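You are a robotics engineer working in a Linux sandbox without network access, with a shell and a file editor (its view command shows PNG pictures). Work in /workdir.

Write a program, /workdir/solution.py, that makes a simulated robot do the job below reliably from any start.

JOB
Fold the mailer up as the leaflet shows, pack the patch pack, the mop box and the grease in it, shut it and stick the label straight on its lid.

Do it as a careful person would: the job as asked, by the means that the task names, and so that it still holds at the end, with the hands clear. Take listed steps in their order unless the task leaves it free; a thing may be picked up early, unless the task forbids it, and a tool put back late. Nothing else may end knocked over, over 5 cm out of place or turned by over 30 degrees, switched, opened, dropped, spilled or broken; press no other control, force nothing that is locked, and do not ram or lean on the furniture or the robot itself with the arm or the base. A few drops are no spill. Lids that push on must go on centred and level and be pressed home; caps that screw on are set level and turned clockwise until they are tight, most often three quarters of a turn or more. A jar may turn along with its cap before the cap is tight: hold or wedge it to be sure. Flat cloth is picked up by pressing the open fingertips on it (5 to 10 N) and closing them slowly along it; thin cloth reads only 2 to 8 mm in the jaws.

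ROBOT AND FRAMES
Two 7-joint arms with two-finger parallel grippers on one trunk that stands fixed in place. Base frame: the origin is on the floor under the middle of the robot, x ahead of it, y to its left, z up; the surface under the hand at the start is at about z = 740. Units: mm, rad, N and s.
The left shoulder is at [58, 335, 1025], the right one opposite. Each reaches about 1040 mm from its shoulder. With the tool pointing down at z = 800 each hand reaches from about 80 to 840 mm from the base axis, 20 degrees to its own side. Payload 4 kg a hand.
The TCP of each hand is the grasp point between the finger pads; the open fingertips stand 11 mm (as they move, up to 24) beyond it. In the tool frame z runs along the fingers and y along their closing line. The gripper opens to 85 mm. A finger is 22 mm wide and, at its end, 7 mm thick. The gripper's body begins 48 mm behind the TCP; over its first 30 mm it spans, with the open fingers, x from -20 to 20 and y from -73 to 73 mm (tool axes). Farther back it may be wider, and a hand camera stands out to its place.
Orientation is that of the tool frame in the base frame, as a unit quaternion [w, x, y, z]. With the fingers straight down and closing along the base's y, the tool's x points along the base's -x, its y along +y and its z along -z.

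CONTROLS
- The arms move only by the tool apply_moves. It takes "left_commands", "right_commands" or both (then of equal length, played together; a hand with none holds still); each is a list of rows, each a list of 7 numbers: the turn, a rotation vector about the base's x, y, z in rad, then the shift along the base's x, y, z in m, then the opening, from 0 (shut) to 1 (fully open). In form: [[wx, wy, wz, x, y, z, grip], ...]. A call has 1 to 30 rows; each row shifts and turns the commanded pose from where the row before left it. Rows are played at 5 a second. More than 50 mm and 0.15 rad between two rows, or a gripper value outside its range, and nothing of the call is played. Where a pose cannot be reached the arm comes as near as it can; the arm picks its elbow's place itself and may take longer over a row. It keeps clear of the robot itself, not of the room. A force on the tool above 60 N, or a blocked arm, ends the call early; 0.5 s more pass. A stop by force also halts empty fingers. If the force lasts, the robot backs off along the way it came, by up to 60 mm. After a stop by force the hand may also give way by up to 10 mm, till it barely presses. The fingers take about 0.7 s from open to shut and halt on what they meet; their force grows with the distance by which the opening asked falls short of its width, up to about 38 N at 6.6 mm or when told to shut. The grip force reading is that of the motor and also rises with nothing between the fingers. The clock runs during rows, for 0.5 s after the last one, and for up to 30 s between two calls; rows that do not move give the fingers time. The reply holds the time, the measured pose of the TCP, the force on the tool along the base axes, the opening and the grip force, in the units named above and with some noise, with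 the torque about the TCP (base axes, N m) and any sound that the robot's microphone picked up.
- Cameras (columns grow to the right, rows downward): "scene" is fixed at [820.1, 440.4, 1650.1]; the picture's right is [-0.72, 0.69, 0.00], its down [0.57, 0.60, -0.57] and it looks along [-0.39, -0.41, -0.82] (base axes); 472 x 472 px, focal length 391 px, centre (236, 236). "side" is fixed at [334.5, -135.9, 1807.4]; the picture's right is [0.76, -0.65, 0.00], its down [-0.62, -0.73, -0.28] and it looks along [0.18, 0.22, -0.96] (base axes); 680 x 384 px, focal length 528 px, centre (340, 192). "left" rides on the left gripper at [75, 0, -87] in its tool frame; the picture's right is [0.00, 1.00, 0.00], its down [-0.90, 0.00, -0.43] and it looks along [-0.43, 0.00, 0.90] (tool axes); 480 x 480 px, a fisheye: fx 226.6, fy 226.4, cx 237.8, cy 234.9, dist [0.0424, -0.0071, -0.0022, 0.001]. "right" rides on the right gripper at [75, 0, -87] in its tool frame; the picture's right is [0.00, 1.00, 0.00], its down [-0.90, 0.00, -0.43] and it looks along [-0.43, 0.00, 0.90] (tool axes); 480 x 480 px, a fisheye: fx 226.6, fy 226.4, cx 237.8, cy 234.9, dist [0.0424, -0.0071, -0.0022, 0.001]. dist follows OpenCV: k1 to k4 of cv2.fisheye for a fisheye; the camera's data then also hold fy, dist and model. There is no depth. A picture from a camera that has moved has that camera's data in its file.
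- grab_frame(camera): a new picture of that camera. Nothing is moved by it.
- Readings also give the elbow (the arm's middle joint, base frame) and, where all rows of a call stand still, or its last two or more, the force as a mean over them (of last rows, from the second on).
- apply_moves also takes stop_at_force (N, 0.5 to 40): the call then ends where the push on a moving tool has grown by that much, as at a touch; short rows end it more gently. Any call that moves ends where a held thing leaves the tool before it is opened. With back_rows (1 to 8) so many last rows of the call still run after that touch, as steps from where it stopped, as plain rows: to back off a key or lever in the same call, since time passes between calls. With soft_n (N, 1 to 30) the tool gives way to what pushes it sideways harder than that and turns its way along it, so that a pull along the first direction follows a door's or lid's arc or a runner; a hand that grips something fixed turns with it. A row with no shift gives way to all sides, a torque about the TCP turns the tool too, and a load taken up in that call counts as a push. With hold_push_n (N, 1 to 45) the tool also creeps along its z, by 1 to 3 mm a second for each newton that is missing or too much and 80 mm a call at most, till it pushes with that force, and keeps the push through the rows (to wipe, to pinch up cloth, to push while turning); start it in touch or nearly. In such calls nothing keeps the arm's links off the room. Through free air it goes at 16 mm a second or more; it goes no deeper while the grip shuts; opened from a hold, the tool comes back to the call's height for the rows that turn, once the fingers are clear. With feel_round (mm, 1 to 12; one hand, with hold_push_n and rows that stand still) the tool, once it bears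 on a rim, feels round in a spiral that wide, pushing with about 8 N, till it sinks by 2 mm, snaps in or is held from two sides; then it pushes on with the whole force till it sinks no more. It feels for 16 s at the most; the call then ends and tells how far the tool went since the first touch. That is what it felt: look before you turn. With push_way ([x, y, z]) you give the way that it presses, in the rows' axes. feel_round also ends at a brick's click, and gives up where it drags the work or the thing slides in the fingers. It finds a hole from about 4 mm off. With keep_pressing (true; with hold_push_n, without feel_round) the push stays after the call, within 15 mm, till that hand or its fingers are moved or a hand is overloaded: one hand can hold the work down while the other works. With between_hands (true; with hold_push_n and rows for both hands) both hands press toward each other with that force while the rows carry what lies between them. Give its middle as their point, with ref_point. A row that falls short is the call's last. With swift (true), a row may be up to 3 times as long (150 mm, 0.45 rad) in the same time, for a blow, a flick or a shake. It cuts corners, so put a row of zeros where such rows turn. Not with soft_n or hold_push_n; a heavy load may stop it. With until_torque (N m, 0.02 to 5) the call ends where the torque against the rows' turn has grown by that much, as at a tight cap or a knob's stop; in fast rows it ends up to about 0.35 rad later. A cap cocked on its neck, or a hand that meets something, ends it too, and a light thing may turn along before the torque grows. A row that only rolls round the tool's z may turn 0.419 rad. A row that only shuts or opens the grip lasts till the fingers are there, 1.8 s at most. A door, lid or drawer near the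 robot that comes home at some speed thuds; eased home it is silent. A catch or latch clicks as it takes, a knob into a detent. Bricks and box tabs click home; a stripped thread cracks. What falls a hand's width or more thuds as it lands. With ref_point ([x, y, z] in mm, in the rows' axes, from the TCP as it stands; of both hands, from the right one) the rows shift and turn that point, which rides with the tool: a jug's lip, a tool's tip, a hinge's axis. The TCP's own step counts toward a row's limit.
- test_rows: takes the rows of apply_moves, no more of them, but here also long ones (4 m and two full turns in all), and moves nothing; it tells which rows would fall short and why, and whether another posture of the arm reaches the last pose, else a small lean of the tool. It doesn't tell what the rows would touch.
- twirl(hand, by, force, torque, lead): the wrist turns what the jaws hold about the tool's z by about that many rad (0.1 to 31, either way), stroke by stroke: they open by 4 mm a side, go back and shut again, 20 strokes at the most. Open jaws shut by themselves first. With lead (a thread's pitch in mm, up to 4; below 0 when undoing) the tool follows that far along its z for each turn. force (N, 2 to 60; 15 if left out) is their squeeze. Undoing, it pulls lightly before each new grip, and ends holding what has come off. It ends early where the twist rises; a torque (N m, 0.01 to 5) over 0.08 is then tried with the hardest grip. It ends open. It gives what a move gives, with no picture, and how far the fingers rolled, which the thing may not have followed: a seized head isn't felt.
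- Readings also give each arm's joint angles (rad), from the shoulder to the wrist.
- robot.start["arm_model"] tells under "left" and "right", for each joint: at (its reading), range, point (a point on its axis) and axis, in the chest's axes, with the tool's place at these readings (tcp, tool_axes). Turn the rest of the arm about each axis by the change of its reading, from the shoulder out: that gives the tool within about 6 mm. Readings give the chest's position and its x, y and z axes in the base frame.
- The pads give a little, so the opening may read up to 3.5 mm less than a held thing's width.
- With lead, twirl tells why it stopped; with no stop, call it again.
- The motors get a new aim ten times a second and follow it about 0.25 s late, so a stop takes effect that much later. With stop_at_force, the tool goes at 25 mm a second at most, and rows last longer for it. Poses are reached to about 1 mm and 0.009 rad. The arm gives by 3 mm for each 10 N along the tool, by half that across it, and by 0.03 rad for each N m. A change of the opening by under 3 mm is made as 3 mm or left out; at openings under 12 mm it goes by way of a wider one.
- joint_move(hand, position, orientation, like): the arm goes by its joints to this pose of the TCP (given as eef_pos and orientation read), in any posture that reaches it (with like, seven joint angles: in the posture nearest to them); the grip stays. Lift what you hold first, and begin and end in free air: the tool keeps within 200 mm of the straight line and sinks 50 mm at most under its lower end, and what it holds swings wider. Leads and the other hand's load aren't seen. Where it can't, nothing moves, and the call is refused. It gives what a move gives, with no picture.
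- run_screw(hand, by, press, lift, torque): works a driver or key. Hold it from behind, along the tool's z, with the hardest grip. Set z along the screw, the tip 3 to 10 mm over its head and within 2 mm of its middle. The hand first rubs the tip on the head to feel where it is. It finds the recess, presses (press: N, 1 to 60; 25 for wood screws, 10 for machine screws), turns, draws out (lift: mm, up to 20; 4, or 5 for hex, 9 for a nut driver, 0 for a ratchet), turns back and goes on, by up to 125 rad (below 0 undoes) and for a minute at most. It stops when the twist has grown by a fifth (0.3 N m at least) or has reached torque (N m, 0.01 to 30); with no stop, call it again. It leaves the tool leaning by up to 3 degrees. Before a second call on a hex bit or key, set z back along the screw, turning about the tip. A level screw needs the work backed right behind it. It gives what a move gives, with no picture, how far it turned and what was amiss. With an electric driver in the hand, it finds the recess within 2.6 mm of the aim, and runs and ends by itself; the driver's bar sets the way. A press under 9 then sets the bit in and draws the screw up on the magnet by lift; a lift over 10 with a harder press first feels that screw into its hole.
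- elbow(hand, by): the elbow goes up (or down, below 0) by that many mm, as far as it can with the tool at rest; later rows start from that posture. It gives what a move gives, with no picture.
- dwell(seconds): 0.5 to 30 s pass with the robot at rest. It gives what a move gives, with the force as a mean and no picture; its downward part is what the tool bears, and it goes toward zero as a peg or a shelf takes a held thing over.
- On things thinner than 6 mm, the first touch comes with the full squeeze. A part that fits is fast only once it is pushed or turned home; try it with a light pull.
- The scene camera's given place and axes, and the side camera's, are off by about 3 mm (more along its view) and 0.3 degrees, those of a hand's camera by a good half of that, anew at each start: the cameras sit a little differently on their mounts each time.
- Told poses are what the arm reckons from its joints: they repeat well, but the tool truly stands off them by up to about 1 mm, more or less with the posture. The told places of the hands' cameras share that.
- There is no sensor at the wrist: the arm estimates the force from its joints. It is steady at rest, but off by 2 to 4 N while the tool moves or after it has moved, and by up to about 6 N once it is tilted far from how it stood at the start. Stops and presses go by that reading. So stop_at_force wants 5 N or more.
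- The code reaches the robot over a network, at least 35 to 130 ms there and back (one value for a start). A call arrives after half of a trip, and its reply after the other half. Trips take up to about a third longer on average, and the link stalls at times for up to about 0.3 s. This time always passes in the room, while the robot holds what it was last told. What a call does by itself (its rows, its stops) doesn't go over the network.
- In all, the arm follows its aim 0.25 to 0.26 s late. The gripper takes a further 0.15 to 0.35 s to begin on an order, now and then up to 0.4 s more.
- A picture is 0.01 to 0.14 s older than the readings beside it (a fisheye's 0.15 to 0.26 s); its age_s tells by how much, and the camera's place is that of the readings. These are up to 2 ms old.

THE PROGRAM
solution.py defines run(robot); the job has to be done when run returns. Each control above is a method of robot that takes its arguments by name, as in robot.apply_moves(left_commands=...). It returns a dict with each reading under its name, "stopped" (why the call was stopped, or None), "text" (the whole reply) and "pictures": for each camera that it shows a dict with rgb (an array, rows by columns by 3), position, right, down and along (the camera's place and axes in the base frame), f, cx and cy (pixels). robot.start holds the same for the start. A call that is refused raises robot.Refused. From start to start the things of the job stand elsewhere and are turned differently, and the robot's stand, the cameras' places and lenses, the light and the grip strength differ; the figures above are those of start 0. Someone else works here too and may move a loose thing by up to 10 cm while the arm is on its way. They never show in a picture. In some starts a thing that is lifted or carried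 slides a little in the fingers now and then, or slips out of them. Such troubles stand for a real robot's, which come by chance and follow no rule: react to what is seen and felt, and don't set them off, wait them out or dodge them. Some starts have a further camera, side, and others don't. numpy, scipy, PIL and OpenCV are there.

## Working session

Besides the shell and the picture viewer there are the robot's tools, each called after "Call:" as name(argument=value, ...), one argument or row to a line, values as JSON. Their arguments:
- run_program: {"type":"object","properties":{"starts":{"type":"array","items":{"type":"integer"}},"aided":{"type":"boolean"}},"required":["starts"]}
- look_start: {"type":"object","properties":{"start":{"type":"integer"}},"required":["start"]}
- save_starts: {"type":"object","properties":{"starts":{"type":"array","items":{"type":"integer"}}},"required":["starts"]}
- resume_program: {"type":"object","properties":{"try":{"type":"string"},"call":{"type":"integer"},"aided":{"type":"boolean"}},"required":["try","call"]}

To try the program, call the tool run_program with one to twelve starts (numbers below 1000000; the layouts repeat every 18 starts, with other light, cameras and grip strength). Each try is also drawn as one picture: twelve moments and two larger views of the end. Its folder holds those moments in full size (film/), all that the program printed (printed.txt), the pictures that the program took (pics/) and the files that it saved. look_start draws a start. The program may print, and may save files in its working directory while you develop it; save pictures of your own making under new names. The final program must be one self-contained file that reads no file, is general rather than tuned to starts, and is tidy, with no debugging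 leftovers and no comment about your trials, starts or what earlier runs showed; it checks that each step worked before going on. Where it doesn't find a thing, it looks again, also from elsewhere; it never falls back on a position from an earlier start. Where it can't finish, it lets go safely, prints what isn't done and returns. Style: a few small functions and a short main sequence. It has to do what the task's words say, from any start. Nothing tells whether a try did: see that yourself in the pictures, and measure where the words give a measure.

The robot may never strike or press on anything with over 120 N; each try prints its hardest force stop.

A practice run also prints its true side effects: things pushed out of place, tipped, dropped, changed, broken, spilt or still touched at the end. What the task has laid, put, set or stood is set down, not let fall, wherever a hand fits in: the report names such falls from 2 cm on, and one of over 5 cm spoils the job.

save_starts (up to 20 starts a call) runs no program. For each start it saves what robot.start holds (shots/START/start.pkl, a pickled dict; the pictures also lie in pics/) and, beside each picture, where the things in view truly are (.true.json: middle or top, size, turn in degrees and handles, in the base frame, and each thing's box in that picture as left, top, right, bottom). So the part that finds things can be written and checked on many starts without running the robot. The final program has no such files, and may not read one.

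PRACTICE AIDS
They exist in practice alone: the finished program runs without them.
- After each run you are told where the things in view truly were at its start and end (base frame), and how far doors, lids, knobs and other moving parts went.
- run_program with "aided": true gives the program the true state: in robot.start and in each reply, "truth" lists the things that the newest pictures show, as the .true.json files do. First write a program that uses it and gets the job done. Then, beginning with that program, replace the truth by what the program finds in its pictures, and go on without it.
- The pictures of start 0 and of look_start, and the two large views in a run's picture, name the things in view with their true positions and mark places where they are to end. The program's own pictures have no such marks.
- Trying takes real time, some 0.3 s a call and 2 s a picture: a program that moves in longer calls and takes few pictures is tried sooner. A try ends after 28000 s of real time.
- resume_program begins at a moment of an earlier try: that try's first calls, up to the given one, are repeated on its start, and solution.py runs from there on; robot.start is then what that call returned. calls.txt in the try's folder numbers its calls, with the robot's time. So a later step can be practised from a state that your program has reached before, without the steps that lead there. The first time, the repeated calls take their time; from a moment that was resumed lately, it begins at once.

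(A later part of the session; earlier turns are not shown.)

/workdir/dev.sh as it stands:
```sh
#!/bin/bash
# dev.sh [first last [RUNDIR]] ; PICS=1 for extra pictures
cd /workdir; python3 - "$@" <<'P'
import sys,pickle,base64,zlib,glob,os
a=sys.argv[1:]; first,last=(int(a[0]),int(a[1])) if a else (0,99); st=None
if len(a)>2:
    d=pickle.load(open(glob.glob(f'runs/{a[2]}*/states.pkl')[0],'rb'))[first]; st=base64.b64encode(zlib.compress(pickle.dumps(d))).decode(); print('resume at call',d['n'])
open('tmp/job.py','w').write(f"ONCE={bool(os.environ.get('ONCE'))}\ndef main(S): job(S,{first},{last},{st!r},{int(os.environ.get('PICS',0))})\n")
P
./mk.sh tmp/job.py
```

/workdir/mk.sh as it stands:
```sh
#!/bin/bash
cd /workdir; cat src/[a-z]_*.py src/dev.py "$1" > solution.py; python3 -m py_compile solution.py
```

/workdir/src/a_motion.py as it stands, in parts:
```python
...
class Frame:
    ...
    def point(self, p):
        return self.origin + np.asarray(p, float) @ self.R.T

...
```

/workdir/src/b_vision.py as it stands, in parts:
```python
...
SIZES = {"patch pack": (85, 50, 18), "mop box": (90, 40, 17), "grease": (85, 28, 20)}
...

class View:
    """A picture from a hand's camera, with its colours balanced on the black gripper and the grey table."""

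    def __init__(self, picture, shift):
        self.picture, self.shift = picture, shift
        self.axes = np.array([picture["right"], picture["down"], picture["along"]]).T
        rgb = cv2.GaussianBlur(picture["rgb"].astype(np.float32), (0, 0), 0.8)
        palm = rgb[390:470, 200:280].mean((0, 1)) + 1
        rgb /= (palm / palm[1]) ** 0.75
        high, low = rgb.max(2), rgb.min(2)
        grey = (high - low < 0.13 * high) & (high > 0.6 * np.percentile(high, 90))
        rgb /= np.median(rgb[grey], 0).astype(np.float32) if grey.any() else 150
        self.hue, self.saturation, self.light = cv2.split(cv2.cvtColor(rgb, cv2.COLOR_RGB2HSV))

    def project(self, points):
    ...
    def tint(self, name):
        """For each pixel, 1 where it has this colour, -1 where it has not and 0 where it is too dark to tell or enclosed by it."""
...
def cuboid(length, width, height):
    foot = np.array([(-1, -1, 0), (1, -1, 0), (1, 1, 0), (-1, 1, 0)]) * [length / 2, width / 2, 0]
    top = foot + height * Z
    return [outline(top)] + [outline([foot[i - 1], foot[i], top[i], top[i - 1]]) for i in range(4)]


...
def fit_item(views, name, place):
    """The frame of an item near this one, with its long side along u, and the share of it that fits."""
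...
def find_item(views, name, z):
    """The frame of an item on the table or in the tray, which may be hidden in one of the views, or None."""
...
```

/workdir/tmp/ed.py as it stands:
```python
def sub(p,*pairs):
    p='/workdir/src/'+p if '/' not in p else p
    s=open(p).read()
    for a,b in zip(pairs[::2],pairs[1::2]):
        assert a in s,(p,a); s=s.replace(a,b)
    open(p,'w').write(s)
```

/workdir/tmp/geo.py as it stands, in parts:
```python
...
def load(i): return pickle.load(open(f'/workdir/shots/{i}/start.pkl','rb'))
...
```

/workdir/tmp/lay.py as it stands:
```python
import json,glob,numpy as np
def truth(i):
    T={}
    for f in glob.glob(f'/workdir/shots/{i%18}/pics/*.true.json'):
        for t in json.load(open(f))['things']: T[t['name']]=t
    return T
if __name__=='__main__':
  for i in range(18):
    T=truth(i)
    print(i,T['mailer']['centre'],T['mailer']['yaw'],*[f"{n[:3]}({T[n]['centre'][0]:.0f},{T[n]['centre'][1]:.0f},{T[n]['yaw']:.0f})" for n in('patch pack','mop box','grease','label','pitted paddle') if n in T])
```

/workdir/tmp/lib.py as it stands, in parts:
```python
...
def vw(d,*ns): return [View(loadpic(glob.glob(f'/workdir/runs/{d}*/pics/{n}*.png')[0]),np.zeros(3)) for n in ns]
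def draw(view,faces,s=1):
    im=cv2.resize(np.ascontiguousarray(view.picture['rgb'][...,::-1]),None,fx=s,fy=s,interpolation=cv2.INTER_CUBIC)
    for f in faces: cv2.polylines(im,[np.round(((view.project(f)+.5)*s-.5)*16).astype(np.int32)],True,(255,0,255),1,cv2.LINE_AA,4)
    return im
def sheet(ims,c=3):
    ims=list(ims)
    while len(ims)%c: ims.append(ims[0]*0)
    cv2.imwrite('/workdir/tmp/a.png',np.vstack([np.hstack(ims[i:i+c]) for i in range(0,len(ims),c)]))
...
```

```bash
cd /workdir && ls runs/061_start59/pics | grep png | head -80 | tr '\n' ' '; echo; sed -n 20,260p runs/061_start59/calls.txt | awk '{printf "%s:%s:%s ", $1,$2,substr($4,1,5)} END{print ""}'; cat tmp/lib.py | head -60
```

```text
000_left.png 000_right.png 000_scene.png 000_side.png 005_left.png 006_right.png 012_left.png 013_right.png 025_left.png 029_left.png 048_left.png 049_right.png 057_left.png 061_left.png 069_left.png 070_right.png 078_left.png 081_left.png 089_left.png 090_right.png 098_left.png 101_left.png 108_left.png 109_right.png 116_left.png 120_left.png 127_left.png 128_right.png 135_left.png 138_left.png 145_left.png 146_right.png 153_left.png 156_left.png 163_left.png 164_right.png 167_left.png 168_right.png 175_left.png 178_left.png 185_left.png 186_right.png 193_left.png 196_left.png 203_left.png 204_right.png 210_left.png 213_left.png 220_left.png 221_right.png 228_left.png 231_left.png 238_left.png 239_right.png 245_left.png 248_left.png 255_left.png 256_right.png 263_left.png 266_left.png 282_left.png 283_right.png 291_left.png 292_right.png 316_left.png 317_right.png 343_left.png 344_right.png 365_left.png 366_right.png 389_left.png 390_right.png 424_left.png 425_right.png 458_left.png 459_right.png 464_left.png 467_left.png 487_left.png 488_right.png 
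20:57.5:apply 21:58.6:dwell 22:58.7:grab_ 23:59.7:apply 24:61.1:apply 25:62.5:apply 26:63.7:dwell 27:65.7:apply 28:66.8:dwell 29:68.7:apply 30:70.4:apply 31:71.5:dwell 32:74.0:apply 33:80.9:joint 34:88.5:joint 35:89.7:dwell 36:89.8:grab_ 37:89.9:grab_ 38:98.3:joint 39:104.4:joint 40:106.1:apply 41:107.8:apply 42:108.9:dwell 43:109.0:grab_ 44:110.4:apply 45:111.5:dwell 46:111.7:grab_ 47:114.0:apply 48:119.9:joint 49:127.5:joint 50:128.4:apply 51:129.5:dwell 52:129.6:grab_ 53:129.8:grab_ 54:137.6:joint 55:143.7:joint 56:144.7:apply 57:146.4:apply 58:147.5:dwell 59:147.6:grab_ 60:149.0:apply 61:150.1:dwell 62:150.2:grab_ 63:152.8:apply 64:159.0:joint 65:166.7:joint 66:167.5:apply 67:168.6:dwell 68:168.8:grab_ 69:168.9:grab_ 70:176.8:joint 71:182.9:joint 72:183.9:apply 73:185.6:apply 74:186.7:dwell 75:186.8:grab_ 76:188.4:apply 77:189.5:dwell 78:189.7:grab_ 79:192.2:apply 80:198.3:joint 81:206.0:joint 82:206.8:apply 83:208.0:dwell 84:208.1:grab_ 85:208.3:grab_ 86:216.1:joint 87:222.2:joint 88:223.2:apply 89:224.8:apply 90:225.9:dwell 91:226.1:grab_ 92:227.4:apply 93:228.6:dwell 94:228.7:grab_ 95:231.2:apply 96:237.5:joint 97:245.1:joint 98:245.9:apply 99:247.1:dwell 100:247.2:grab_ 101:247.4:grab_ 102:255.2:joint 103:261.2:joint 104:262.3:apply 105:264.1:apply 106:265.2:dwell 107:265.4:grab_ 108:266.7:apply 109:267.8:dwell 110:267.9:grab_ 111:270.3:apply 112:276.5:joint 113:284.2:joint 114:285.0:apply 115:286.2:dwell 116:286.3:grab_ 117:286.5:grab_ 118:294.3:joint 119:300.5:joint 120:301.5:apply 121:303.3:apply 122:304.4:dwell 123:304.6:grab_ 124:306.0:apply 125:307.1:dwell 126:307.3:grab_ 127:309.8:apply 128:316.0:joint 129:323.7:joint 130:324.5:apply 131:325.6:dwell 132:325.8:grab_ 133:325.9:grab_ 134:327.2:dwell 135:327.4:grab_ 136:327.5:grab_ 137:335.9:joint 138:341.9:joint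 139:343.0:apply 140:344.6:apply 141:345.8:dwell 142:345.9:grab_ 143:347.4:apply 144:348.5:dwell 145:348.7:grab_ 146:351.2:apply 147:357.4:joint 148:365.1:joint 149:365.9:apply 150:367.0:dwell 151:367.2:grab_ 152:367.3:grab_ 153:375.2:joint 154:381.2:joint 155:382.2:apply 156:383.9:apply 157:385.0:dwell 158:385.1:grab_ 159:386.5:apply 160:387.6:dwell 161:387.8:grab_ 162:390.1:apply 163:396.3:joint 164:404.0:joint 165:404.9:apply 166:406.0:dwell 167:406.1:grab_ 168:406.3:grab_ 169:414.1:joint 170:420.2:joint 171:421.2:apply 172:422.8:apply 173:424.0:dwell 174:424.1:grab_ 175:425.6:apply 176:426.7:dwell 177:426.9:grab_ 178:429.4:apply 179:435.6:joint 180:443.2:joint 181:444.1:apply 182:445.2:dwell 183:445.3:grab_ 184:445.5:grab_ 185:453.3:joint 186:459.4:joint 187:460.4:apply 188:462.0:apply 189:463.2:dwell 190:463.3:grab_ 191:464.7:apply 192:465.8:dwell 193:465.9:grab_ 194:468.5:apply 195:474.7:joint 196:482.3:joint 197:483.2:apply 198:484.3:dwell 199:484.4:grab_ 200:484.6:grab_ 201:492.4:joint 202:498.5:joint 203:499.6:apply 204:501.2:apply 205:502.3:dwell 206:502.4:grab_ 207:503.8:apply 208:504.9:dwell 209:505.1:grab_ 210:507.6:apply 211:513.8:joint 212:521.4:joint 213:522.3:apply 214:523.4:dwell 215:523.5:grab_ 216:523.7:grab_ 217:531.6:joint 218:537.6:joint 219:538.6:apply 220:540.3:apply 221:541.4:dwell 222:541.5:grab_ 223:543.0:apply 224:544.1:dwell 225:544.2:grab_ 226:545.2:apply 227:546.6:apply 228:548.1:apply 229:549.2:dwell 230:551.1:apply 231:552.3:dwell 232:556.1:apply 233:558.0:apply 234:559.9:apply 235:561.0:dwell 236:562.3:apply 237:571.6:joint 238:579.2:joint 239:580.4:dwell 240:580.5:grab_ 241:580.7:grab_ 242:583.9:apply 243:585.7:apply 244:586.9:apply 245:588.4:apply 246:591.3:joint 247:593.5:joint 248:594.6:dwell 249:594.9:grab_ 250:595.0:grab_ 251:603.2:joint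 252:606.1:apply 253:608.6:apply 254:609.7:apply 255:611.9:apply 256:613.5:apply 257:616.8:apply 258:618.4:apply 259:623.4:apply 260:624.5:apply 
import sys,glob,time,pickle; sys.path.insert(0,'/workdir/tmp')
from geo import loadpic
from lay import truth
G={}; exec(''.join(open(f).read() for f in sorted(glob.glob('/workdir/src/[a-z]_*.py'))),G); globals().update({k:v for k,v in G.items() if not k.startswith('__')})
np.set_printoptions(precision=1,suppress=True,linewidth=200)
def vw(d,*ns): return [View(loadpic(glob.glob(f'/workdir/runs/{d}*/pics/{n}*.png')[0]),np.zeros(3)) for n in ns]
def draw(view,faces,s=1):
    im=cv2.resize(np.ascontiguousarray(view.picture['rgb'][...,::-1]),None,fx=s,fy=s,interpolation=cv2.INTER_CUBIC)
    for f in faces: cv2.polylines(im,[np.round(((view.project(f)+.5)*s-.5)*16).astype(np.int32)],True,(255,0,255),1,cv2.LINE_AA,4)
    return im
def sheet(ims,c=3):
    ims=list(ims)
    while len(ims)%c: ims.append(ims[0]*0)
    cv2.imwrite('/workdir/tmp/a.png',np.vstack([np.hstack(ims[i:i+c]) for i in range(0,len(ims),c)]))
def hand_pics(d): return [f for f in sorted(glob.glob(d+'/pics/*.png')) if f[-9:] in('_left.png','right.png')]
def survey(s):
    d=glob.glob(f'/workdir/runs/03[67]_start{s}')[0]; V=[View(loadpic(f),np.zeros(3)) for f in hand_pics(d)]
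    return V[:2]+V[4:]+V[2:4] if '036' in d else V
```

View /workdir/runs/061_start57/film.png

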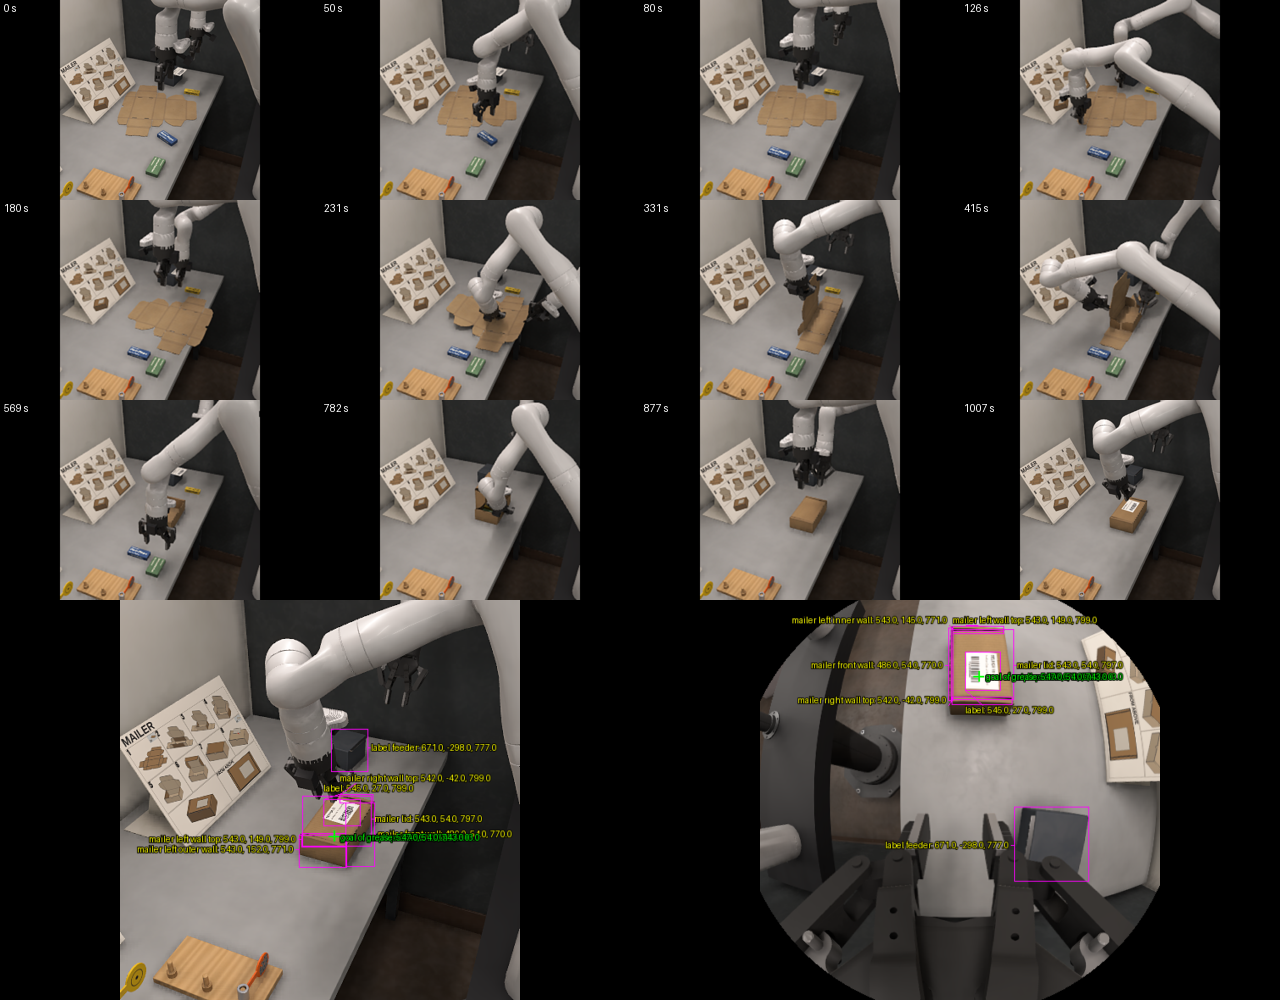

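```bash
cd /workdir && cat > tmp/v20.py <<'E'
from lib import *
ims=[]
for a,b,c in (('048_left','057','061'),('069_left','078','081'),('089_left','098','101'),('255_left','263','266')):
    V=vw('061_start59',a,'%03d_right'%(int(a[:3])+1))
    p=find_item(V,'mop box',740.); print('found',p.origin,p.yaw)
    for n in (b,c):
        v=vw('061_start59',n)
        q,s=fit_item(v,'mop box',p); print(n,q.origin,round(q.yaw),round(s,2)); p=q
        ims.append(draw(v[0],[q.point(f) for f in cuboid(*SIZES['mop box'])]))
sheet(ims[:6])
E
cd tmp && python3 v20.py; grep -n "" /workdir/runs/061_start57/calls.txt | awk -F'[ :]' '{printf "%s:%s:%s ", $2,$3,substr($5,1,2)}' | cut -c1-1800
```

```text
found [615.5 187.  740. ] 73.10863891238515
057 [616.7 189.8 740. ] 73 0.99
061 [615.9 173.4 740. ] 41 0.99
found [604.7 250.4 740. ] 75.7377185928425
078 [604.7 252.7 740. ] 76 1.0
081 [586.8 203.5 740. ] 70 1.0
found [604.1 249.6 740. ] 74.9100249416502
098 [604.9 252.6 740. ] 75 1.0
101 [587.  204.6 740. ] 68 1.0
found [604.8 250.1 740. ] 75.74140040960656
263 [605. 252. 740.] 75 0.99
266 [602.  246.7 740. ] 75 1.0
1:4.8:jo 2:9.1:jo 3:10.1:dw 4:10.2:gr 5:10.2:gr 6:17.9:jo 7:25.4:jo 8:26.5:dw 9:26.5:gr 10:26.6:gr 11:30.3:ap 12:32.4:ap 13:33.6:ap 14:43.7:jo 15:46.8:jo 16:47.9:ap 17:50.0:ap 18:51.1:dw 19:51.2:gr 20:52.7:ap 21:53.7:dw 22:53.8:gr 23:54.6:ap 24:56.0:ap 25:58.1:ap 26:59.1:dw 27:60.9:ap 28:61.9:dw 29:64.2:ap 30:66.0:ap 31:67.7:ap 32:68.8:dw 33:70.0:ap 34:72.0:jo 35:79.6:jo 36:80.6:dw 37:80.7:gr 38:80.8:gr 39:88.9:jo 40:90.0:jo 41:91.4:ap 42:92.8:ap 43:93.8:dw 44:93.8:gr 45:95.1:ap 46:96.1:dw 47:96.2:gr 48:97.0:ap 49:98.4:ap 50:99.7:ap 51:100.8:dw 52:102.7:ap 53:103.7:dw 54:105.9:ap 55:107.6:ap 56:109.2:ap 57:110.2:dw 58:111.5:ap 59:119.0:jo 60:121.2:jo 61:122.2:dw 62:122.3:gr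 63:122.4:gr 64:125.7:ap 65:127.4:ap 66:133.0:ap 67:134.3:ap 68:137.3:jo 69:140.9:jo 70:141.9:dw 71:142.0:gr 72:142.0:gr 73:145.6:ap 74:147.4:ap 75:150.8:ap 76:152.7:ap 77:153.7:dw 78:156.5:ap 79:158.2:ap 80:159.3:dw 81:162.2:ap 82:164.1:jo 83:166.3:jo 84:167.3:dw 85:167.4:gr 86:167.5:gr 87:170.7:ap 88:172.4:ap 89:175.7:ap 90:177.1:ap 91:180.0:jo 92:182.0:jo 93:183.0:dw 94:183.0:gr 95:183.1:gr 96:186.2:ap 97:187.9:ap 98:189.0:ap 99:190.5:ap 100:192.7:jo 101:195.4:jo 102:196.4:dw 103:196.5:gr 104:196.6:gr 105:204.7:jo 106:207.7:ap 107:209.8:ap 108:210.8:ap 109:213.4:ap 110:214.9:ap 111:218.1:ap 112:219.6:ap 113:224.2:ap 114:225.2:ap 115:226.0:ap 116:227.3:ap 117:228.6:ap 118:230.8:ap 119:234.5:ap 120:243.1:dw 121:247.6:ap 122:248.7:ap 123:250.7:jo 124:259.3:jo 125:260.3:dw 126:260.4:gr 127:260.4:gr 128:269.1:jo 129:272.5:ap 130:273.4:ap 131:275.6:ap 132:278.1:ap 133:281.5:ap 134:284.0:dw 135:287.5:ap 136:288.4:ap 137:289.4:ap 138:291.5:ap 139:292.5:ap 140:294.6:ap 141:296.6:ap 142:301.9:ap 143:310.5:dw 144:314.2:ap 145:315.2:ap 146:316.1:ap 147:317.5:ap 148:319.7:jo 149:331.1:jo 150:332.1:dw 151:332.1:
```

View /workdir/tmp/a.png

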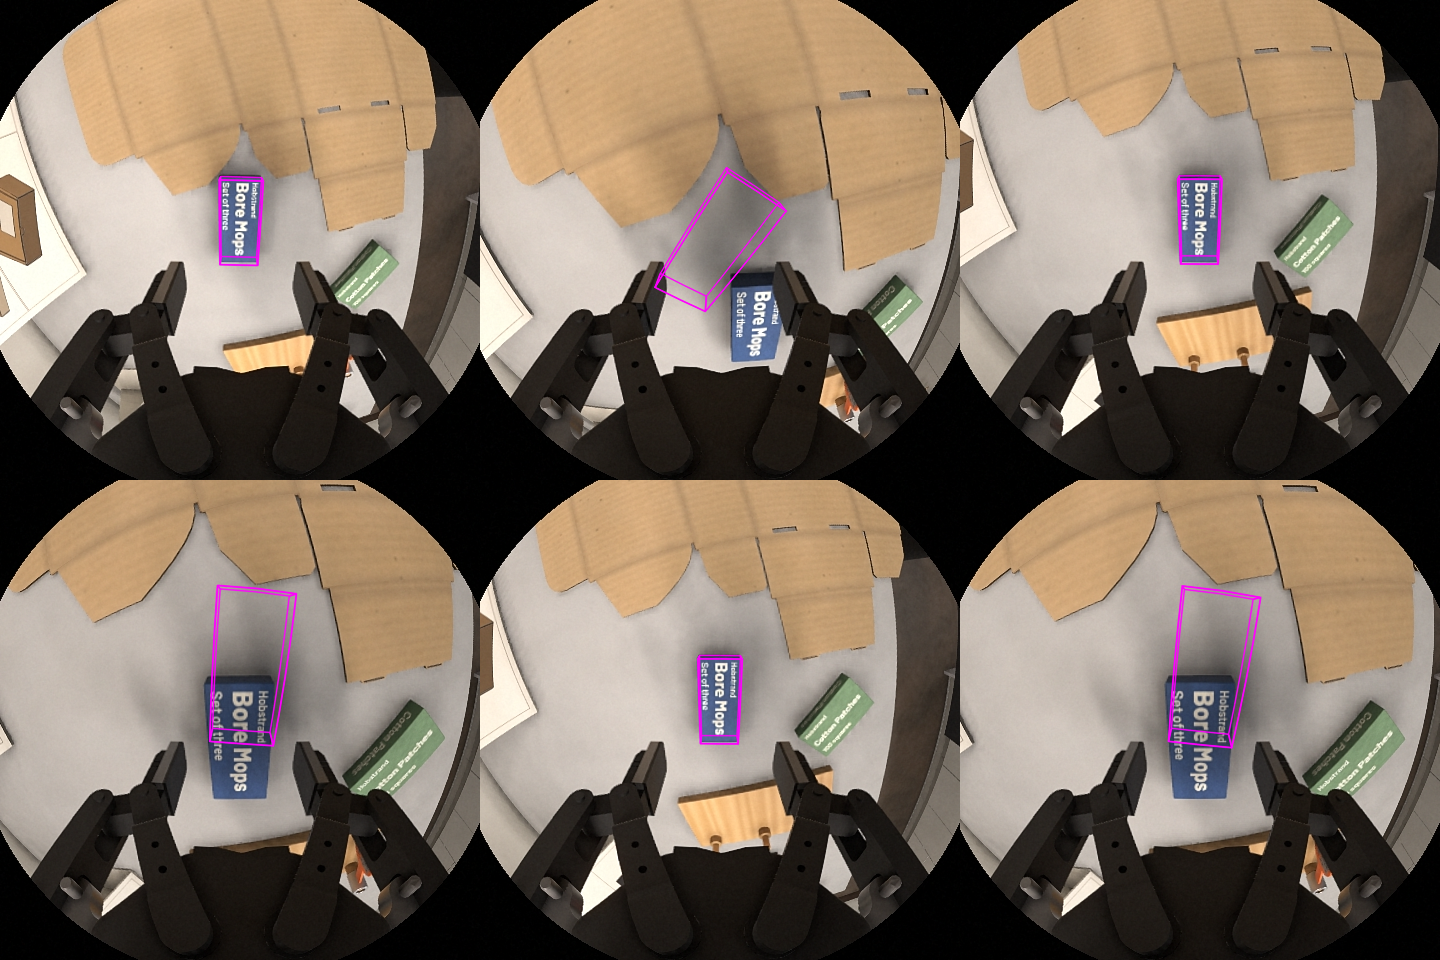

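```bash
cd /workdir/tmp && cat > v21.py <<'E'
from lib import *
ims=[]
for n in ('078','081','266'):
    v,=vw('061_start59',n)
    rgb=cv2.GaussianBlur(v.picture['rgb'].astype(np.float32),(0,0),0.8); palm=rgb[390:470,200:280].mean((0,1))+1
    r=rgb/(palm/palm[1])**0.75; high,low=r.max(2),r.min(2); grey=(high-low<0.13*high)&(high>0.6*np.percentile(high,90))
    print(n,'palm',palm,'grey n',grey.sum(),np.median(r[grey],0),'table raw',rgb[230,130], 'hsv',v.hue[230,130],v.saturation[230,130])
    bal=cv2.cvtColor(cv2.merge([v.hue,v.saturation,v.light]),cv2.COLOR_HSV2BGR)
    ims+= [np.clip(bal*170,0,255).astype(np.uint8), cv2.cvtColor((grey*255).astype(np.uint8),cv2.COLOR_GRAY2BGR), cv2.cvtColor(((v.tint('mop box')+1)*127).astype(np.uint8),cv2.COLOR_GRAY2BGR)]
sheet([cv2.resize(i,None,fx=.7,fy=.7) for i in ims])
E
python3 v21.py
```

```text
078 palm [23.2 19.1 15.4] grey n 2256 [155.6 156.1 155.4] table raw [216.4 205.3 196. ] hsv 216.02199 0.18674515
081 palm [23.6 19.2 15.1] grey n 2018 [144.2 142.2 135. ] table raw [189.2 179.3 171.6] hsv 219.43987 0.261701
266 palm [29.9 24.8 20. ] grey n 1701 [168.5 166.9 161.8] table raw [225.4 213.1 202.9] hsv 217.91043 0.21256243
```

View /workdir/tmp/a.png

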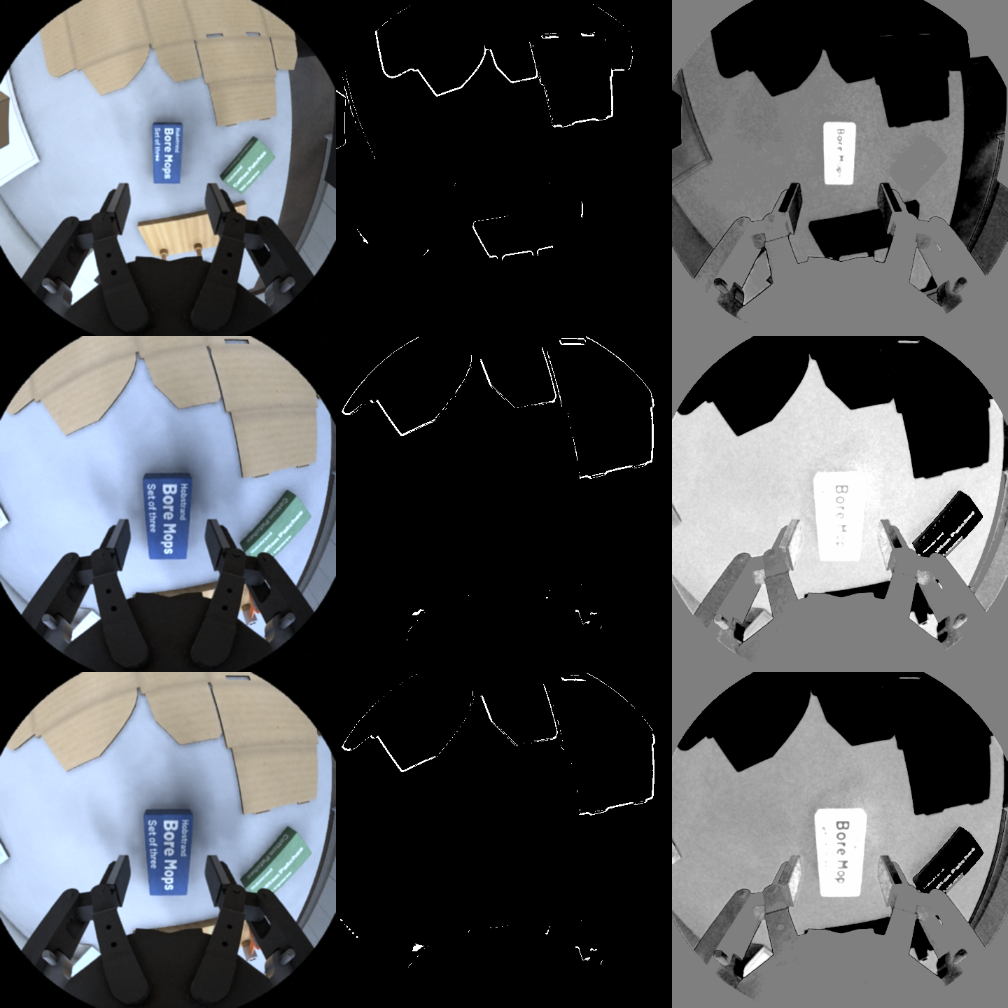

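```bash
cd /workdir/tmp && cat > wb.py <<'E'
import glob,cv2,numpy as np,pickle,os
from multiprocessing import Pool
def one(f):
    rgb=cv2.GaussianBlur(cv2.imread(f)[...,::-1].astype(np.float32),(0,0),0.8)
    palm=rgb[390:470,200:280].mean((0,1))+1
    s=cv2.GaussianBlur(rgb,(0,0),1.5)[::3,::3].reshape(-1,3); high=s.max(1); s=s[high>0.5*np.percentile(high,90)]+1
    c=np.log(s[:,[0,2]]/s[:,[1]])
    H,ea,eb=np.histogram2d(c[:,0],c[:,1],bins=120,range=[[-.6,.6],[-.6,.6]]); from scipy import ndimage
    Hs=ndimage.gaussian_filter(H,2); pk=np.argwhere((Hs==ndimage.maximum_filter(Hs,7))&(Hs>0)); out=[]
    for i,j in pk:
        m=np.hypot(c[:,0]-ea[i]-.005,c[:,1]-eb[j]-.005)<.04
        if m.sum()>150: out.append((m.sum(),*np.median(c[m],0),np.median(s[m,1])))
    return f,np.log(palm[[0,2]]/palm[1]),palm[1],sorted(out,reverse=True)
fs=[f for f in sorted(glob.glob('/workdir/runs/0[3-6]*/pics/*.png')+glob.glob('/workdir/shots/*/pics/*.png')) if f[-9:] in('_left.png','right.png')]
print(len(fs),os.cpu_count())
pickle.dump(Pool(4).map(one,fs,50),open('wb.pkl','wb'))
E
time python3 wb.py; python3 - <<'E'
import pickle,numpy as np
D=pickle.load(open('/workdir/tmp/wb.pkl','rb'))
for f,p,g,pk in D:
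    if '061_start59' in f and 'left' in f and int(f.split('/')[-1][:3])%4==0: print(f[-12:],p.round(2),round(g),' | '.join(f'{n} {a:.2f} {b:.2f} {l:.0f}' for n,a,b,l in pk[:4]))
E
```

```text
1957 2
000_left.png [ 0.09 -0.07] 22 5490 0.05 -0.05 181 | 2219 0.21 -0.31 168
012_left.png [ 0.09 -0.1 ] 34 6877 0.05 -0.04 186 | 2981 0.21 -0.31 157
048_left.png [ 0.08 -0.1 ] 34 7037 0.05 -0.04 205 | 2645 0.21 -0.31 174
108_left.png [ 0.09 -0.1 ] 34 7065 0.05 -0.04 192 | 2894 0.21 -0.31 163
116_left.png [ 0.2  -0.22] 17 7947 0.05 -0.05 174 | 4623 0.21 -0.32 146
120_left.png [ 0.2  -0.24] 20 9143 0.05 -0.04 175 | 4921 0.21 -0.31 151 | 200 -0.16 -0.27 155
156_left.png [ 0.2  -0.24] 20 9158 0.05 -0.05 173 | 4943 0.21 -0.31 148 | 208 -0.17 -0.27 153
196_left.png [ 0.2  -0.22] 22 9174 0.05 -0.04 187 | 4950 0.21 -0.31 161 | 200 -0.16 -0.26 165
220_left.png [ 0.09 -0.1 ] 36 7053 0.05 -0.04 199 | 2727 0.21 -0.31 169
228_left.png [ 0.19 -0.21] 21 7669 0.05 -0.04 195 | 4606 0.21 -0.31 165
248_left.png [ 0.2  -0.24] 20 9166 0.05 -0.05 176 | 4923 0.21 -0.31 151 | 200 -0.16 -0.27 157
316_left.png [ 0.1  -0.08] 21 6481 0.05 -0.05 172 | 2705 0.22 -0.32 153 | 354 0.14 -0.18 157
424_left.png [ 0.1  -0.08] 22 7715 0.05 -0.05 180 | 1119 0.23 -0.33 121 | 310 0.14 -0.18 154
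464_left.png [ 0.08 -0.07] 18 8185 0.05 -0.04 190 | 955 0.26 -0.39 148 | 954 0.12 -0.11 97 | 245 -0.18 -0.29 148
496_left.png [ 0.09 -0.1 ] 33 12226 0.05 -0.04 180 | 1242 0.24 -0.35 179
520_left.png [ 0.09 -0.07] 25 7383 0.05 -0.05 195 | 386 0.23 -0.32 123 | 287 0.13 -0.18 171
636_left.png [ 0.09 -0.07] 25 8394 0.05 -0.05 194 | 1028 0.25 -0.36 169 | 282 0.13 -0.18 173
644_left.png [ 0.09 -0.1 ] 32 9344 0.05 -0.04 185 | 1026 0.25 -0.37 153
real	0m20.087s
user	0m34.400s
sys	0m3.642s
```

```bash
cd /workdir/tmp && python3 - <<'E'
import pickle,numpy as np,collections
D=pickle.load(open('wb.pkl','rb')); G=collections.defaultdict(list)
for f,p,g,pk in D: G[(f.split('/')[-3],'left' if 'left' in f else 'right')].append((f,p,g,pk))
seen=set()
for k,L in G.items():
    key=(k[0].split('start')[-1],k[1])
    if len(L)<8 or key in seen: continue
    seen.add(key)
    first=np.array([x[3][0][1:3] for x in L if x[3]]); t=np.median(first[:3],0)
    near=np.array([min((q[1:3] for q in x[3]),key=lambda q:np.hypot(*(np.array(q)-t))) for x in L if x[3]]); P=np.array([x[1] for x in L])-t
    f3=' '.join('/'.join(str(q[0]//100) for q in x[3][:2]) for x in L[:3])
    print(k[0][-7:],k[1][0],len(L),'t',t.round(2),'dev',np.abs(near-t).max(0).round(2),'big is table',round(np.mean(np.hypot(*(first-t).T)<.04),2),'palm-t',P.min(0).round(2),P.max(0).round(2),f3)
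E
```

```text
_start7 r 11 t [ 0.02 -0.02] dev [0.   0.01] big is table 1.0 palm-t [ 0.02 -0.17] [ 0.15 -0.01] 90/3 90/8 85/11
_start7 l 8 t [ 0.07 -0.06] dev [0.01 0.  ] big is table 1.0 palm-t [ 0.03 -0.05] [ 0.04 -0.04] 67 54/8 53/8
start21 l 20 t [-0.04  0.03] dev [0. 0.] big is table 1.0 palm-t [-0.01 -0.1 ] [0.08 0.02] 67/14 64/28 67/27
start21 r 20 t [-0.01  0.01] dev [0. 0.] big is table 1.0 palm-t [-0.   -0.08] [0.06 0.01] 48/16 61/28 54/26
start25 l 14 t [0.   0.02] dev [0. 0.] big is table 1.0 palm-t [ 0.02 -0.1 ] [0.08 0.04] 62/22 57/36 64/31
start25 r 14 t [-0.07  0.06] dev [0. 0.] big is table 1.0 palm-t [-0.02 -0.02] [0.01 0.07] 58/22 68/24 62/21
start29 l 12 t [-0.15  0.11] dev [0. 0.] big is table 1.0 palm-t [-0.09 -0.01] [-0.02  0.06] 42/20 56/34 58/30
start29 r 12 t [-0.02  0.03] dev [0. 0.] big is table 1.0 palm-t [ 0.   -0.05] [0.03 0.01] 49/23 63/26 52/23
start36 l 18 t [0.02 0.01] dev [0. 0.] big is table 1.0 palm-t [ 0.03 -0.13] [ 0.12 -0.01] 76/33 60/35 68/32
start36 r 16 t [0.03 0.01] dev [0. 0.] big is table 1.0 palm-t [ 0.02 -0.06] [0.05 0.  ] 79/28 72/25 71/22
start37 l 13 t [-0.01  0.02] dev [0. 0.] big is table 1.0 palm-t [ 0.01 -0.05] [0.04 0.01] 66/36 58/27 71/23
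start37 r 13 t [-0.02  0.02] dev [0. 0.] big is table 1.0 palm-t [-0.01 -0.04] [0.02 0.01] 56/32 66/35 62/28
start38 l 30 t [-0.03  0.02] dev [0. 0.] big is table 1.0 palm-t [-0.   -0.11] [0.09 0.  ] 77/26 60/32 71/28
start38 r 30 t [-0.02  0.01] dev [0. 0.] big is table 1.0 palm-t [-0.01 -0.06] [0.03 0.  ] 70/28 72/29 61/25
start39 l 15 t [ 0.02 -0.01] dev [0. 0.] big is table 1.0 palm-t [ 0.01 -0.11] [ 0.09 -0.01] 53/16 64/28 68/27
start39 r 17 t [ 0.05 -0.04] dev [0. 0.] big is table 1.0 palm-t [ 0.02 -0.11] [ 0.09 -0.01] 61/25 63/28 55/27
start40 l 12 t [-0.02  0.02] dev [0. 0.] big is table 1.0 palm-t [-0.   -0.04] [ 0.02 -0.01] 76/30 60/33 75/27
start40 r 14 t [-0.    0.04] dev [0. 0.] big is table 0.86 palm-t [ 0.01 -0.08] [0.08 0.01] 69/33 72/30 64/24
start41 l 15 t [-0.02 -0.  ] dev [0. 0.] big is table 1.0 palm-t [-0.   -0.16] [ 0.13 -0.  ] 51/23 58/32 67/27
start41 r 13 t [-0.01 -0.  ] dev [0. 0.] big is table 1.0 palm-t [-0.   -0.05] [ 0.02 -0.  ] 62/23 76/31 67/25
start42 l 30 t [-0.01  0.01] dev [0. 0.] big is table 1.0 palm-t [ 0.01 -0.14] [ 0.11 -0.  ] 77/28 70/34 81/25
start42 r 30 t [-0.01  0.01] dev [0. 0.] big is table 1.0 palm-t [ 0.01 -0.06] [0.05 0.  ] 70/31 67/28 69/22
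start43 l 30 t [ 0.04 -0.05] dev [0. 0.] big is table 1.0 palm-t [ 0.04 -0.13] [ 0.1 -0. ] 58/20 55/36 64/31
start43 r 32 t [ 0.04 -0.04] dev [0. 0.] big is table 1.0 palm-t [ 0.03 -0.07] [0.06 0.  ] 60/28 70/24 59/21
start44 l 32 t [ 0.03 -0.03] dev [0. 0.] big is table 1.0 palm-t [ 0.03 -0.17] [ 0.15 -0.02] 70/37 65/27 77/24
start44 r 30 t [ 0.02 -0.02] dev [0. 0.] big is table 1.0 palm-t [ 0.03 -0.06] [0.05 0.  ] 64/19 61/36 67/29
start45 l 30 t [ 0.02 -0.02] dev [0. 0.] big is table 1.0 palm-t [ 0.02 -0.06] [ 0.05 -0.01] 79/34 61/31 77/26
start45 r 32 t [ 0.07 -0.05] dev [0. 0.] big is table 1.0 palm-t [ 0.02 -0.1 ] [ 0.08 -0.02] 72/28 69/31 75/25
start46 l 20 t [-0.06  0.01] dev [0. 0.] big is table 1.0 palm-t [-0.01 -0.13] [ 0.09 -0.01] 80/29 68/26 77/24
start46 r 14 t [-0.02 -0.02] dev [0. 0.] big is table 1.0 palm-t [ 0.01 -0.07] [ 0.03 -0.02] 70/35 60/37 66/30
start47 l 26 t [-0.01  0.03] dev [0. 0.] big is table 1.0 palm-t [ 0.01 -0.04] [0.06 0.02] 50/20 52/34 54/31
start47 r 29 t [-0.03  0.02] dev [0. 0.] big is table 1.0 palm-t [-0.01 -0.05] [0.02 0.02] 40/16 60/26 52/22
start48 l 33 t [-0.06  0.06] dev [0. 0.] big is table 1.0 palm-t [-0.02 -0.05] [0.03 0.02] 82/32 74/27 87/20
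start48 r 31 t [-0.02  0.02] dev [0. 0.] big is table 1.0 palm-t [-0.   -0.05] [0.04 0.01] 67/27 77/34 77/22
start49 l 30 t [0.01 0.02] dev [0. 0.] big is table 1.0 palm-t [ 0.02 -0.13] [0.12 0.  ] 82/33 74/26 81/24
start49 r 32 t [0.01 0.03] dev [0. 0.] big is table 1.0 palm-t [ 0.   -0.05] [0.05 0.02] 73/28 61/36 68/30
start50 l 43 t [-0.04  0.01] dev [0. 0.] big is table 1.0 palm-t [-0.   -0.06] [0.03 0.  ] 66/28 65/23 70/21
start50 r 25 t [-0.01  0.03] dev [0. 0.] big is table 1.0 palm-t [-0.   -0.04] [0.03 0.01] 54/25 61/38 59/32
start51 l 33 t [ 0.01 -0.03] dev [0. 0.] big is table 1.0 palm-t [ 0.01 -0.16] [ 0.12 -0.03] 74/24 57/34 63/32
start51 r 33 t [ 0.01 -0.02] dev [0. 0.] big is table 1.0 palm-t [-0.   -0.08] [ 0.07 -0.  ] 65/20 71/22 62/21
start52 l 29 t [ 0.05 -0.01] dev [0. 0.] big is table 1.0 palm-t [ 0.03 -0.1 ] [ 0.09 -0.02] 61/27 66/31 75/27
start52 r 29 t [ 0.08 -0.04] dev [0. 0.] big is table 1.0 palm-t [ 0.03 -0.07] [ 0.07 -0.02] 61/23 66/33 68/26
start53 l 29 t [-0.01  0.03] dev [0. 0.] big is table 1.0 palm-t [ 0.   -0.04] [0.04 0.02] 64/23 60/35 71/29
start53 r 29 t [ 0.03 -0.  ] dev [0. 0.] big is table 1.0 palm-t [ 0.02 -0.07] [ 0.05 -0.01] 67/25 68/27 69/22
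start54 l 32 t [ 0.04 -0.06] dev [0. 0.] big is table 1.0 palm-t [ 0.04 -0.14] [ 0.11 -0.03] 67/21 57/35 67/32
start54 r 30 t [-0.01 -0.02] dev [0. 0.] big is table 1.0 palm-t [-0.   -0.07] [ 0.04 -0.01] 79/22 71/25 69/21
start55 l 30 t [-0.    0.03] dev [0. 0.] big is table 1.0 palm-t [ 0.01 -0.05] [0.04 0.01] 63/29 57/28 70/23
start55 r 32 t [-0. -0.] dev [0. 0.] big is table 1.0 palm-t [ 0.01 -0.05] [ 0.03 -0.01] 55/27 68/36 62/28
start56 l 29 t [ 0. -0.] dev [0. 0.] big is table 1.0 palm-t [ 0.02 -0.1 ] [ 0.09 -0.01] 72/25 61/31 71/28
start56 r 29 t [0.02 0.  ] dev [0. 0.] big is table 1.0 palm-t [ 0.02 -0.05] [ 0.05 -0.  ] 67/25 72/29 60/25
start57 l 33 t [ 0.02 -0.01] dev [0. 0.] big is table 1.0 palm-t [ 0.02 -0.1 ] [ 0.09 -0.01] 67/15 62/27 68/27
start57 r 35 t [ 0.03 -0.02] dev [0. 0.] big is table 1.0 palm-t [ 0.02 -0.09] [ 0.07 -0.01] 64/23 67/28 53/27
start58 l 27 t [-0.01  0.04] dev [0. 0.] big is table 1.0 palm-t [ 0.01 -0.04] [0.03 0.01] 78/29 61/33 75/27
start58 r 31 t [ 0.06 -0.01] dev [0. 0.] big is table 0.94 palm-t [ 0.03 -0.09] [ 0.1  -0.01] 68/32 69/30 66/24
start59 l 66 t [ 0.05 -0.05] dev [0. 0.] big is table 0.97 palm-t [ 0.02 -0.24] [ 0.18 -0.02] 54/22 65/33 68/29
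start59 r 43 t [ 0.03 -0.04] dev [0. 0.] big is table 1.0 palm-t [ 0.02 -0.06] [ 0.04 -0.01] 62/25 69/30 69/25
```

```bash
cd /workdir/tmp && cat > wb2.py <<'E'
import glob,cv2,numpy as np,pickle,collections
from multiprocessing import Pool
def table_colour(rgb):
    high = rgb.max(2)
    bright = rgb[high > 0.6 * np.percentile(high, 90)] + 1
    warmth = np.log(bright[:, 0] / bright[:, 2])
    counts, edges = np.histogram(warmth, 25, (-0.5, 0.5))
    usual = edges[np.argmax(counts * np.exp(-4 * edges[1:]))] + 0.02
    return np.median(bright[np.abs(warmth - usual) < 0.1], 0)
def one(f):
    rgb=cv2.GaussianBlur(cv2.imread(f)[...,::-1].astype(np.float32),(0,0),0.8)
    palm=rgb[390:470,200:280].mean((0,1))+1; k=(palm/palm[1])**.75; r=rgb/k
    high,low=r.max(2),r.min(2); grey=(high-low<0.13*high)&(high>0.6*np.percentile(high,90))
    return f,np.median(r[grey],0)*k,table_colour(rgb)
fs=[d[0] for d in pickle.load(open('wb.pkl','rb'))]
R=Pool(2).map(one,fs,50); G=collections.defaultdict(list)
for f,o,n in R: G[(f.split('/')[-3],'left' in f)].append((f,o,n))
ch=lambda c:np.log(c[[0,2]]/c[1]); eo=[];en=[];dl=[]
for k,L in G.items():
    t=np.median([ch(n) for f,o,n in L],0)
    for f,o,n in L:
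        a,b=np.abs(ch(o)-t).max(),np.abs(ch(n)-t).max(); eo.append(a); en.append(b); dl.append(n[1]/o[1])
        if b>.02: print('new off',f[-35:],b.round(2),a.round(2))
print('old',np.percentile(eo,[50,90,99,100]).round(3),(np.array(eo)>.04).sum(),'new',np.percentile(en,[50,90,99,100]).round(3),'light ratio',np.percentile(dl,[0,1,10,50,90,99,100]).round(3))
E
python3 wb2.py
```

```text
old [0.002 0.005 0.126 0.259] 49 new [0.001 0.003 0.006 0.019] light ratio [0.805 0.995 1.003 1.006 1.009 1.2   1.318]
```

```bash
cd /workdir && cat tmp/ed.py && python3 - <<'E'
import sys; sys.path.insert(0,'tmp')
from ed import sub
sub('src/b_vision.py','''class View:
    """A picture from a hand's camera, with its colours balanced on the black gripper and the grey table."""
''','''def table_colour(rgb):
    """The commonest of a picture's bright colours, where brown card counts for less than grey."""
    high = rgb.max(2)
    bright = rgb[high > 0.6 * np.percentile(high, 90)] + 1
    warmth = np.log(bright[:, 0] / bright[:, 2])
    counts, edges = np.histogram(warmth, 25, (-0.5, 0.5))
    usual = edges[np.argmax(counts * np.exp(-4 * edges[1:]))] + 0.02
    return np.median(bright[np.abs(warmth - usual) < 0.1], 0)


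class View:
    """A picture from a hand's camera, with its colours balanced on the grey table."""
''','''        palm = rgb[390:470, 200:280].mean((0, 1)) + 1
        rgb /= (palm / palm[1]) ** 0.75
        high, low = rgb.max(2), rgb.min(2)
        grey = (high - low < 0.13 * high) & (high > 0.6 * np.percentile(high, 90))
        rgb /= np.median(rgb[grey], 0).astype(np.float32) if grey.any() else 150
        self.hue, self.saturation, self.light = cv2.split(cv2.cvtColor(rgb, cv2.COLOR_RGB2HSV))
''','''        self.hue, self.saturation, self.light = cv2.split(cv2.cvtColor(rgb / table_colour(rgb), cv2.COLOR_RGB2HSV))
''')
E
cd tmp && python3 v20.py; cd .. && PICS=1 ./dev.sh 0 0
```

```text
def sub(p,*pairs):
    p='/workdir/src/'+p if '/' not in p else p
    s=open(p).read()
    for a,b in zip(pairs[::2],pairs[1::2]):
        assert a in s,(p,a); s=s.replace(a,b)
    open(p,'w').write(s)
found [615.5 187.  740. ] 73.10863891238515
057 [617.  188.5 740. ] 73 0.94
061 [605. 251. 740.] 75 0.87
found [604.7 250.4 740. ] 75.7377185928425
078 [605.4 252.3 740. ] 75 0.96
081 [605.2 252.2 740. ] 75 0.95
found [604.1 249.6 740. ] 74.9100249416502
098 [605.5 252.6 740. ] 75 0.95
101 [605.1 251.9 740. ] 75 0.94
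found [604.8 250.1 740. ] 75.74140040960656
263 [605.4 252.7 740. ] 76 0.95
266 [604.9 251.7 740. ] 75 0.93
```

Call:
run_program(
  starts=[57],
  aided=true,
)

```text
start 57: the program ran to its end; ended at 236 s after 128 calls; force stops 1, the hardest at 60 N; side effects: none; picture: runs/062_start57/film.png
truly, at the start (base frame, mm): mailer middle [700.0, 21.0, 741.0], turned 108.0 degrees; patch pack middle [473.0, 372.0, 749.0], turned 90.0 degrees; mailer inside top [696.0, 20.0, 743.0], turned 108.0 degrees; mop box middle [494.0, 198.0, 748.0], turned 158.0 degrees; grease middle [508.0, -207.0, 750.0], turned 6.0 degrees; label middle [618.0, -292.0, 816.0], turned -97.0 degrees; mailer left lid wing middle [571.0, -134.0, 741.0], turned to 0.0 degrees (shut 90.0, open 0.0); label feeder middle [671.0, -298.0, 777.0], turned -97.0 degrees; mailer tuck flap middle [462.0, -55.0, 741.0], turned to -0.0 degrees (shut 90.0, open 0.0); mailer left back ear middle [656.0, -118.0, 741.0], turned to 0.0 degrees (shut 90.0, open 0.0); mailer lid middle [539.0, -30.0, 741.0], turned to -0.0 degrees (shut 90.0, open 0.0); mailer back wall middle [618.0, -5.0, 741.0], turned to -0.0 degrees (shut 90.0, open 0.0); mailer left wall top middle [749.0, -131.0, 741.0], turned to 0.0 degrees (shut 90.0, open 0.0); mailer left outer wall middle [739.0, -100.0, 741.0], turned to -0.0 degrees (shut 90.0, open 0.0); mailer left inner wall middle [759.0, -161.0, 741.0], turned to 0.0 degrees (shut 90.0, open 0.0); mailer right lid wing middle [505.0, 72.0, 741.0], turned to 0.0 degrees (shut 90.0, open 0.0)
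truly, at the end (base frame, mm): mailer middle [468.0, 52.0, 742.0], turned -89.0 degrees; patch pack middle [473.0, 372.0, 749.0], turned 90.0 degrees; mailer inside top [472.0, 52.0, 743.0], turned -89.0 degrees; mop box middle [567.0, 332.0, 748.0], turned 180.0 degrees; grease middle [510.0, -224.0, 750.0], turned 0.0 degrees; label middle [618.0, -292.0, 816.0], turned -97.0 degrees; mailer left inner wall middle [465.0, 244.0, 742.0], turned to 0.1 degrees (shut 90.0, open 0.0); mailer left wall top middle [466.0, 212.0, 742.0], turned to 0.0 degrees (shut 90.0, open 0.0); mailer left outer wall middle [466.0, 180.0, 742.0], turned to -0.0 degrees (shut 90.0, open 0.0); mailer left back ear middle [550.0, 173.0, 742.0], turned to 0.1 degrees (shut 90.0, open 0.0); mailer right inner wall middle [470.0, -139.0, 742.0], turned to 0.0 degrees (shut 90.0, open 0.0); label feeder middle [671.0, -298.0, 777.0], turned -97.0 degrees; mailer right wall top middle [470.0, -107.0, 742.0], turned to 0.0 degrees (shut 90.0, open 0.0); mailer left front ear middle [382.0, 171.0, 742.0], turned to 0.0 degrees (shut 90.0, open 0.0); mailer left lid wing middle [637.0, 163.0, 742.0], turned to 0.1 degrees (shut 90.0, open 0.0); mailer right outer wall middle [470.0, -75.0, 742.0], turned to -0.0 degrees (shut 90.0, open 0.0)
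truly, parts that move: mailer left lid wing turns from 90 (shut) to 0 (open) degrees: 0 at the start, 0 to 0.1 on the way, 0.1 at the end; mailer tuck flap turns from 90 (shut) to 0 (open) degrees: -0 at the start, -0 to -0 on the way, 0 at the end; mailer left back ear turns from 90 (shut) to 0 (open) degrees: 0 at the start, 0 to 0.1 on the way, 0.1 at the end; mailer lid turns from 90 (shut) to 0 (open) degrees: -0 at the start, -0 to -0 on the way, 0 at the end; mailer back wall turns from 90 (shut) to 0 (open) degrees: -0 at the start, -0 to -0 on the way, -0 at the end; mailer left wall top turns from 90 (shut) to 0 (open) degrees: 0 at the start, 0 to 0 on the way, 0 at the end; mailer left outer wall turns from 90 (shut) to 0 (open) degrees: -0 at the start, -0 to 0.1 on the way, -0 at the end; mailer left inner wall turns from 90 (shut) to 0 (open) degrees: 0 at the start, 0 to 0.1 on the way, 0.1 at the end
Interrupted: stopped in row 9 (left hand): the held thing left the tool; the commanded pose is now the measured one
Interrupted: stopped in row 15 (right hand): the force on the tool passed its limit at 60 N (the readings are from after the stop); the commanded pose is now the measured one
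ALL DONE
```

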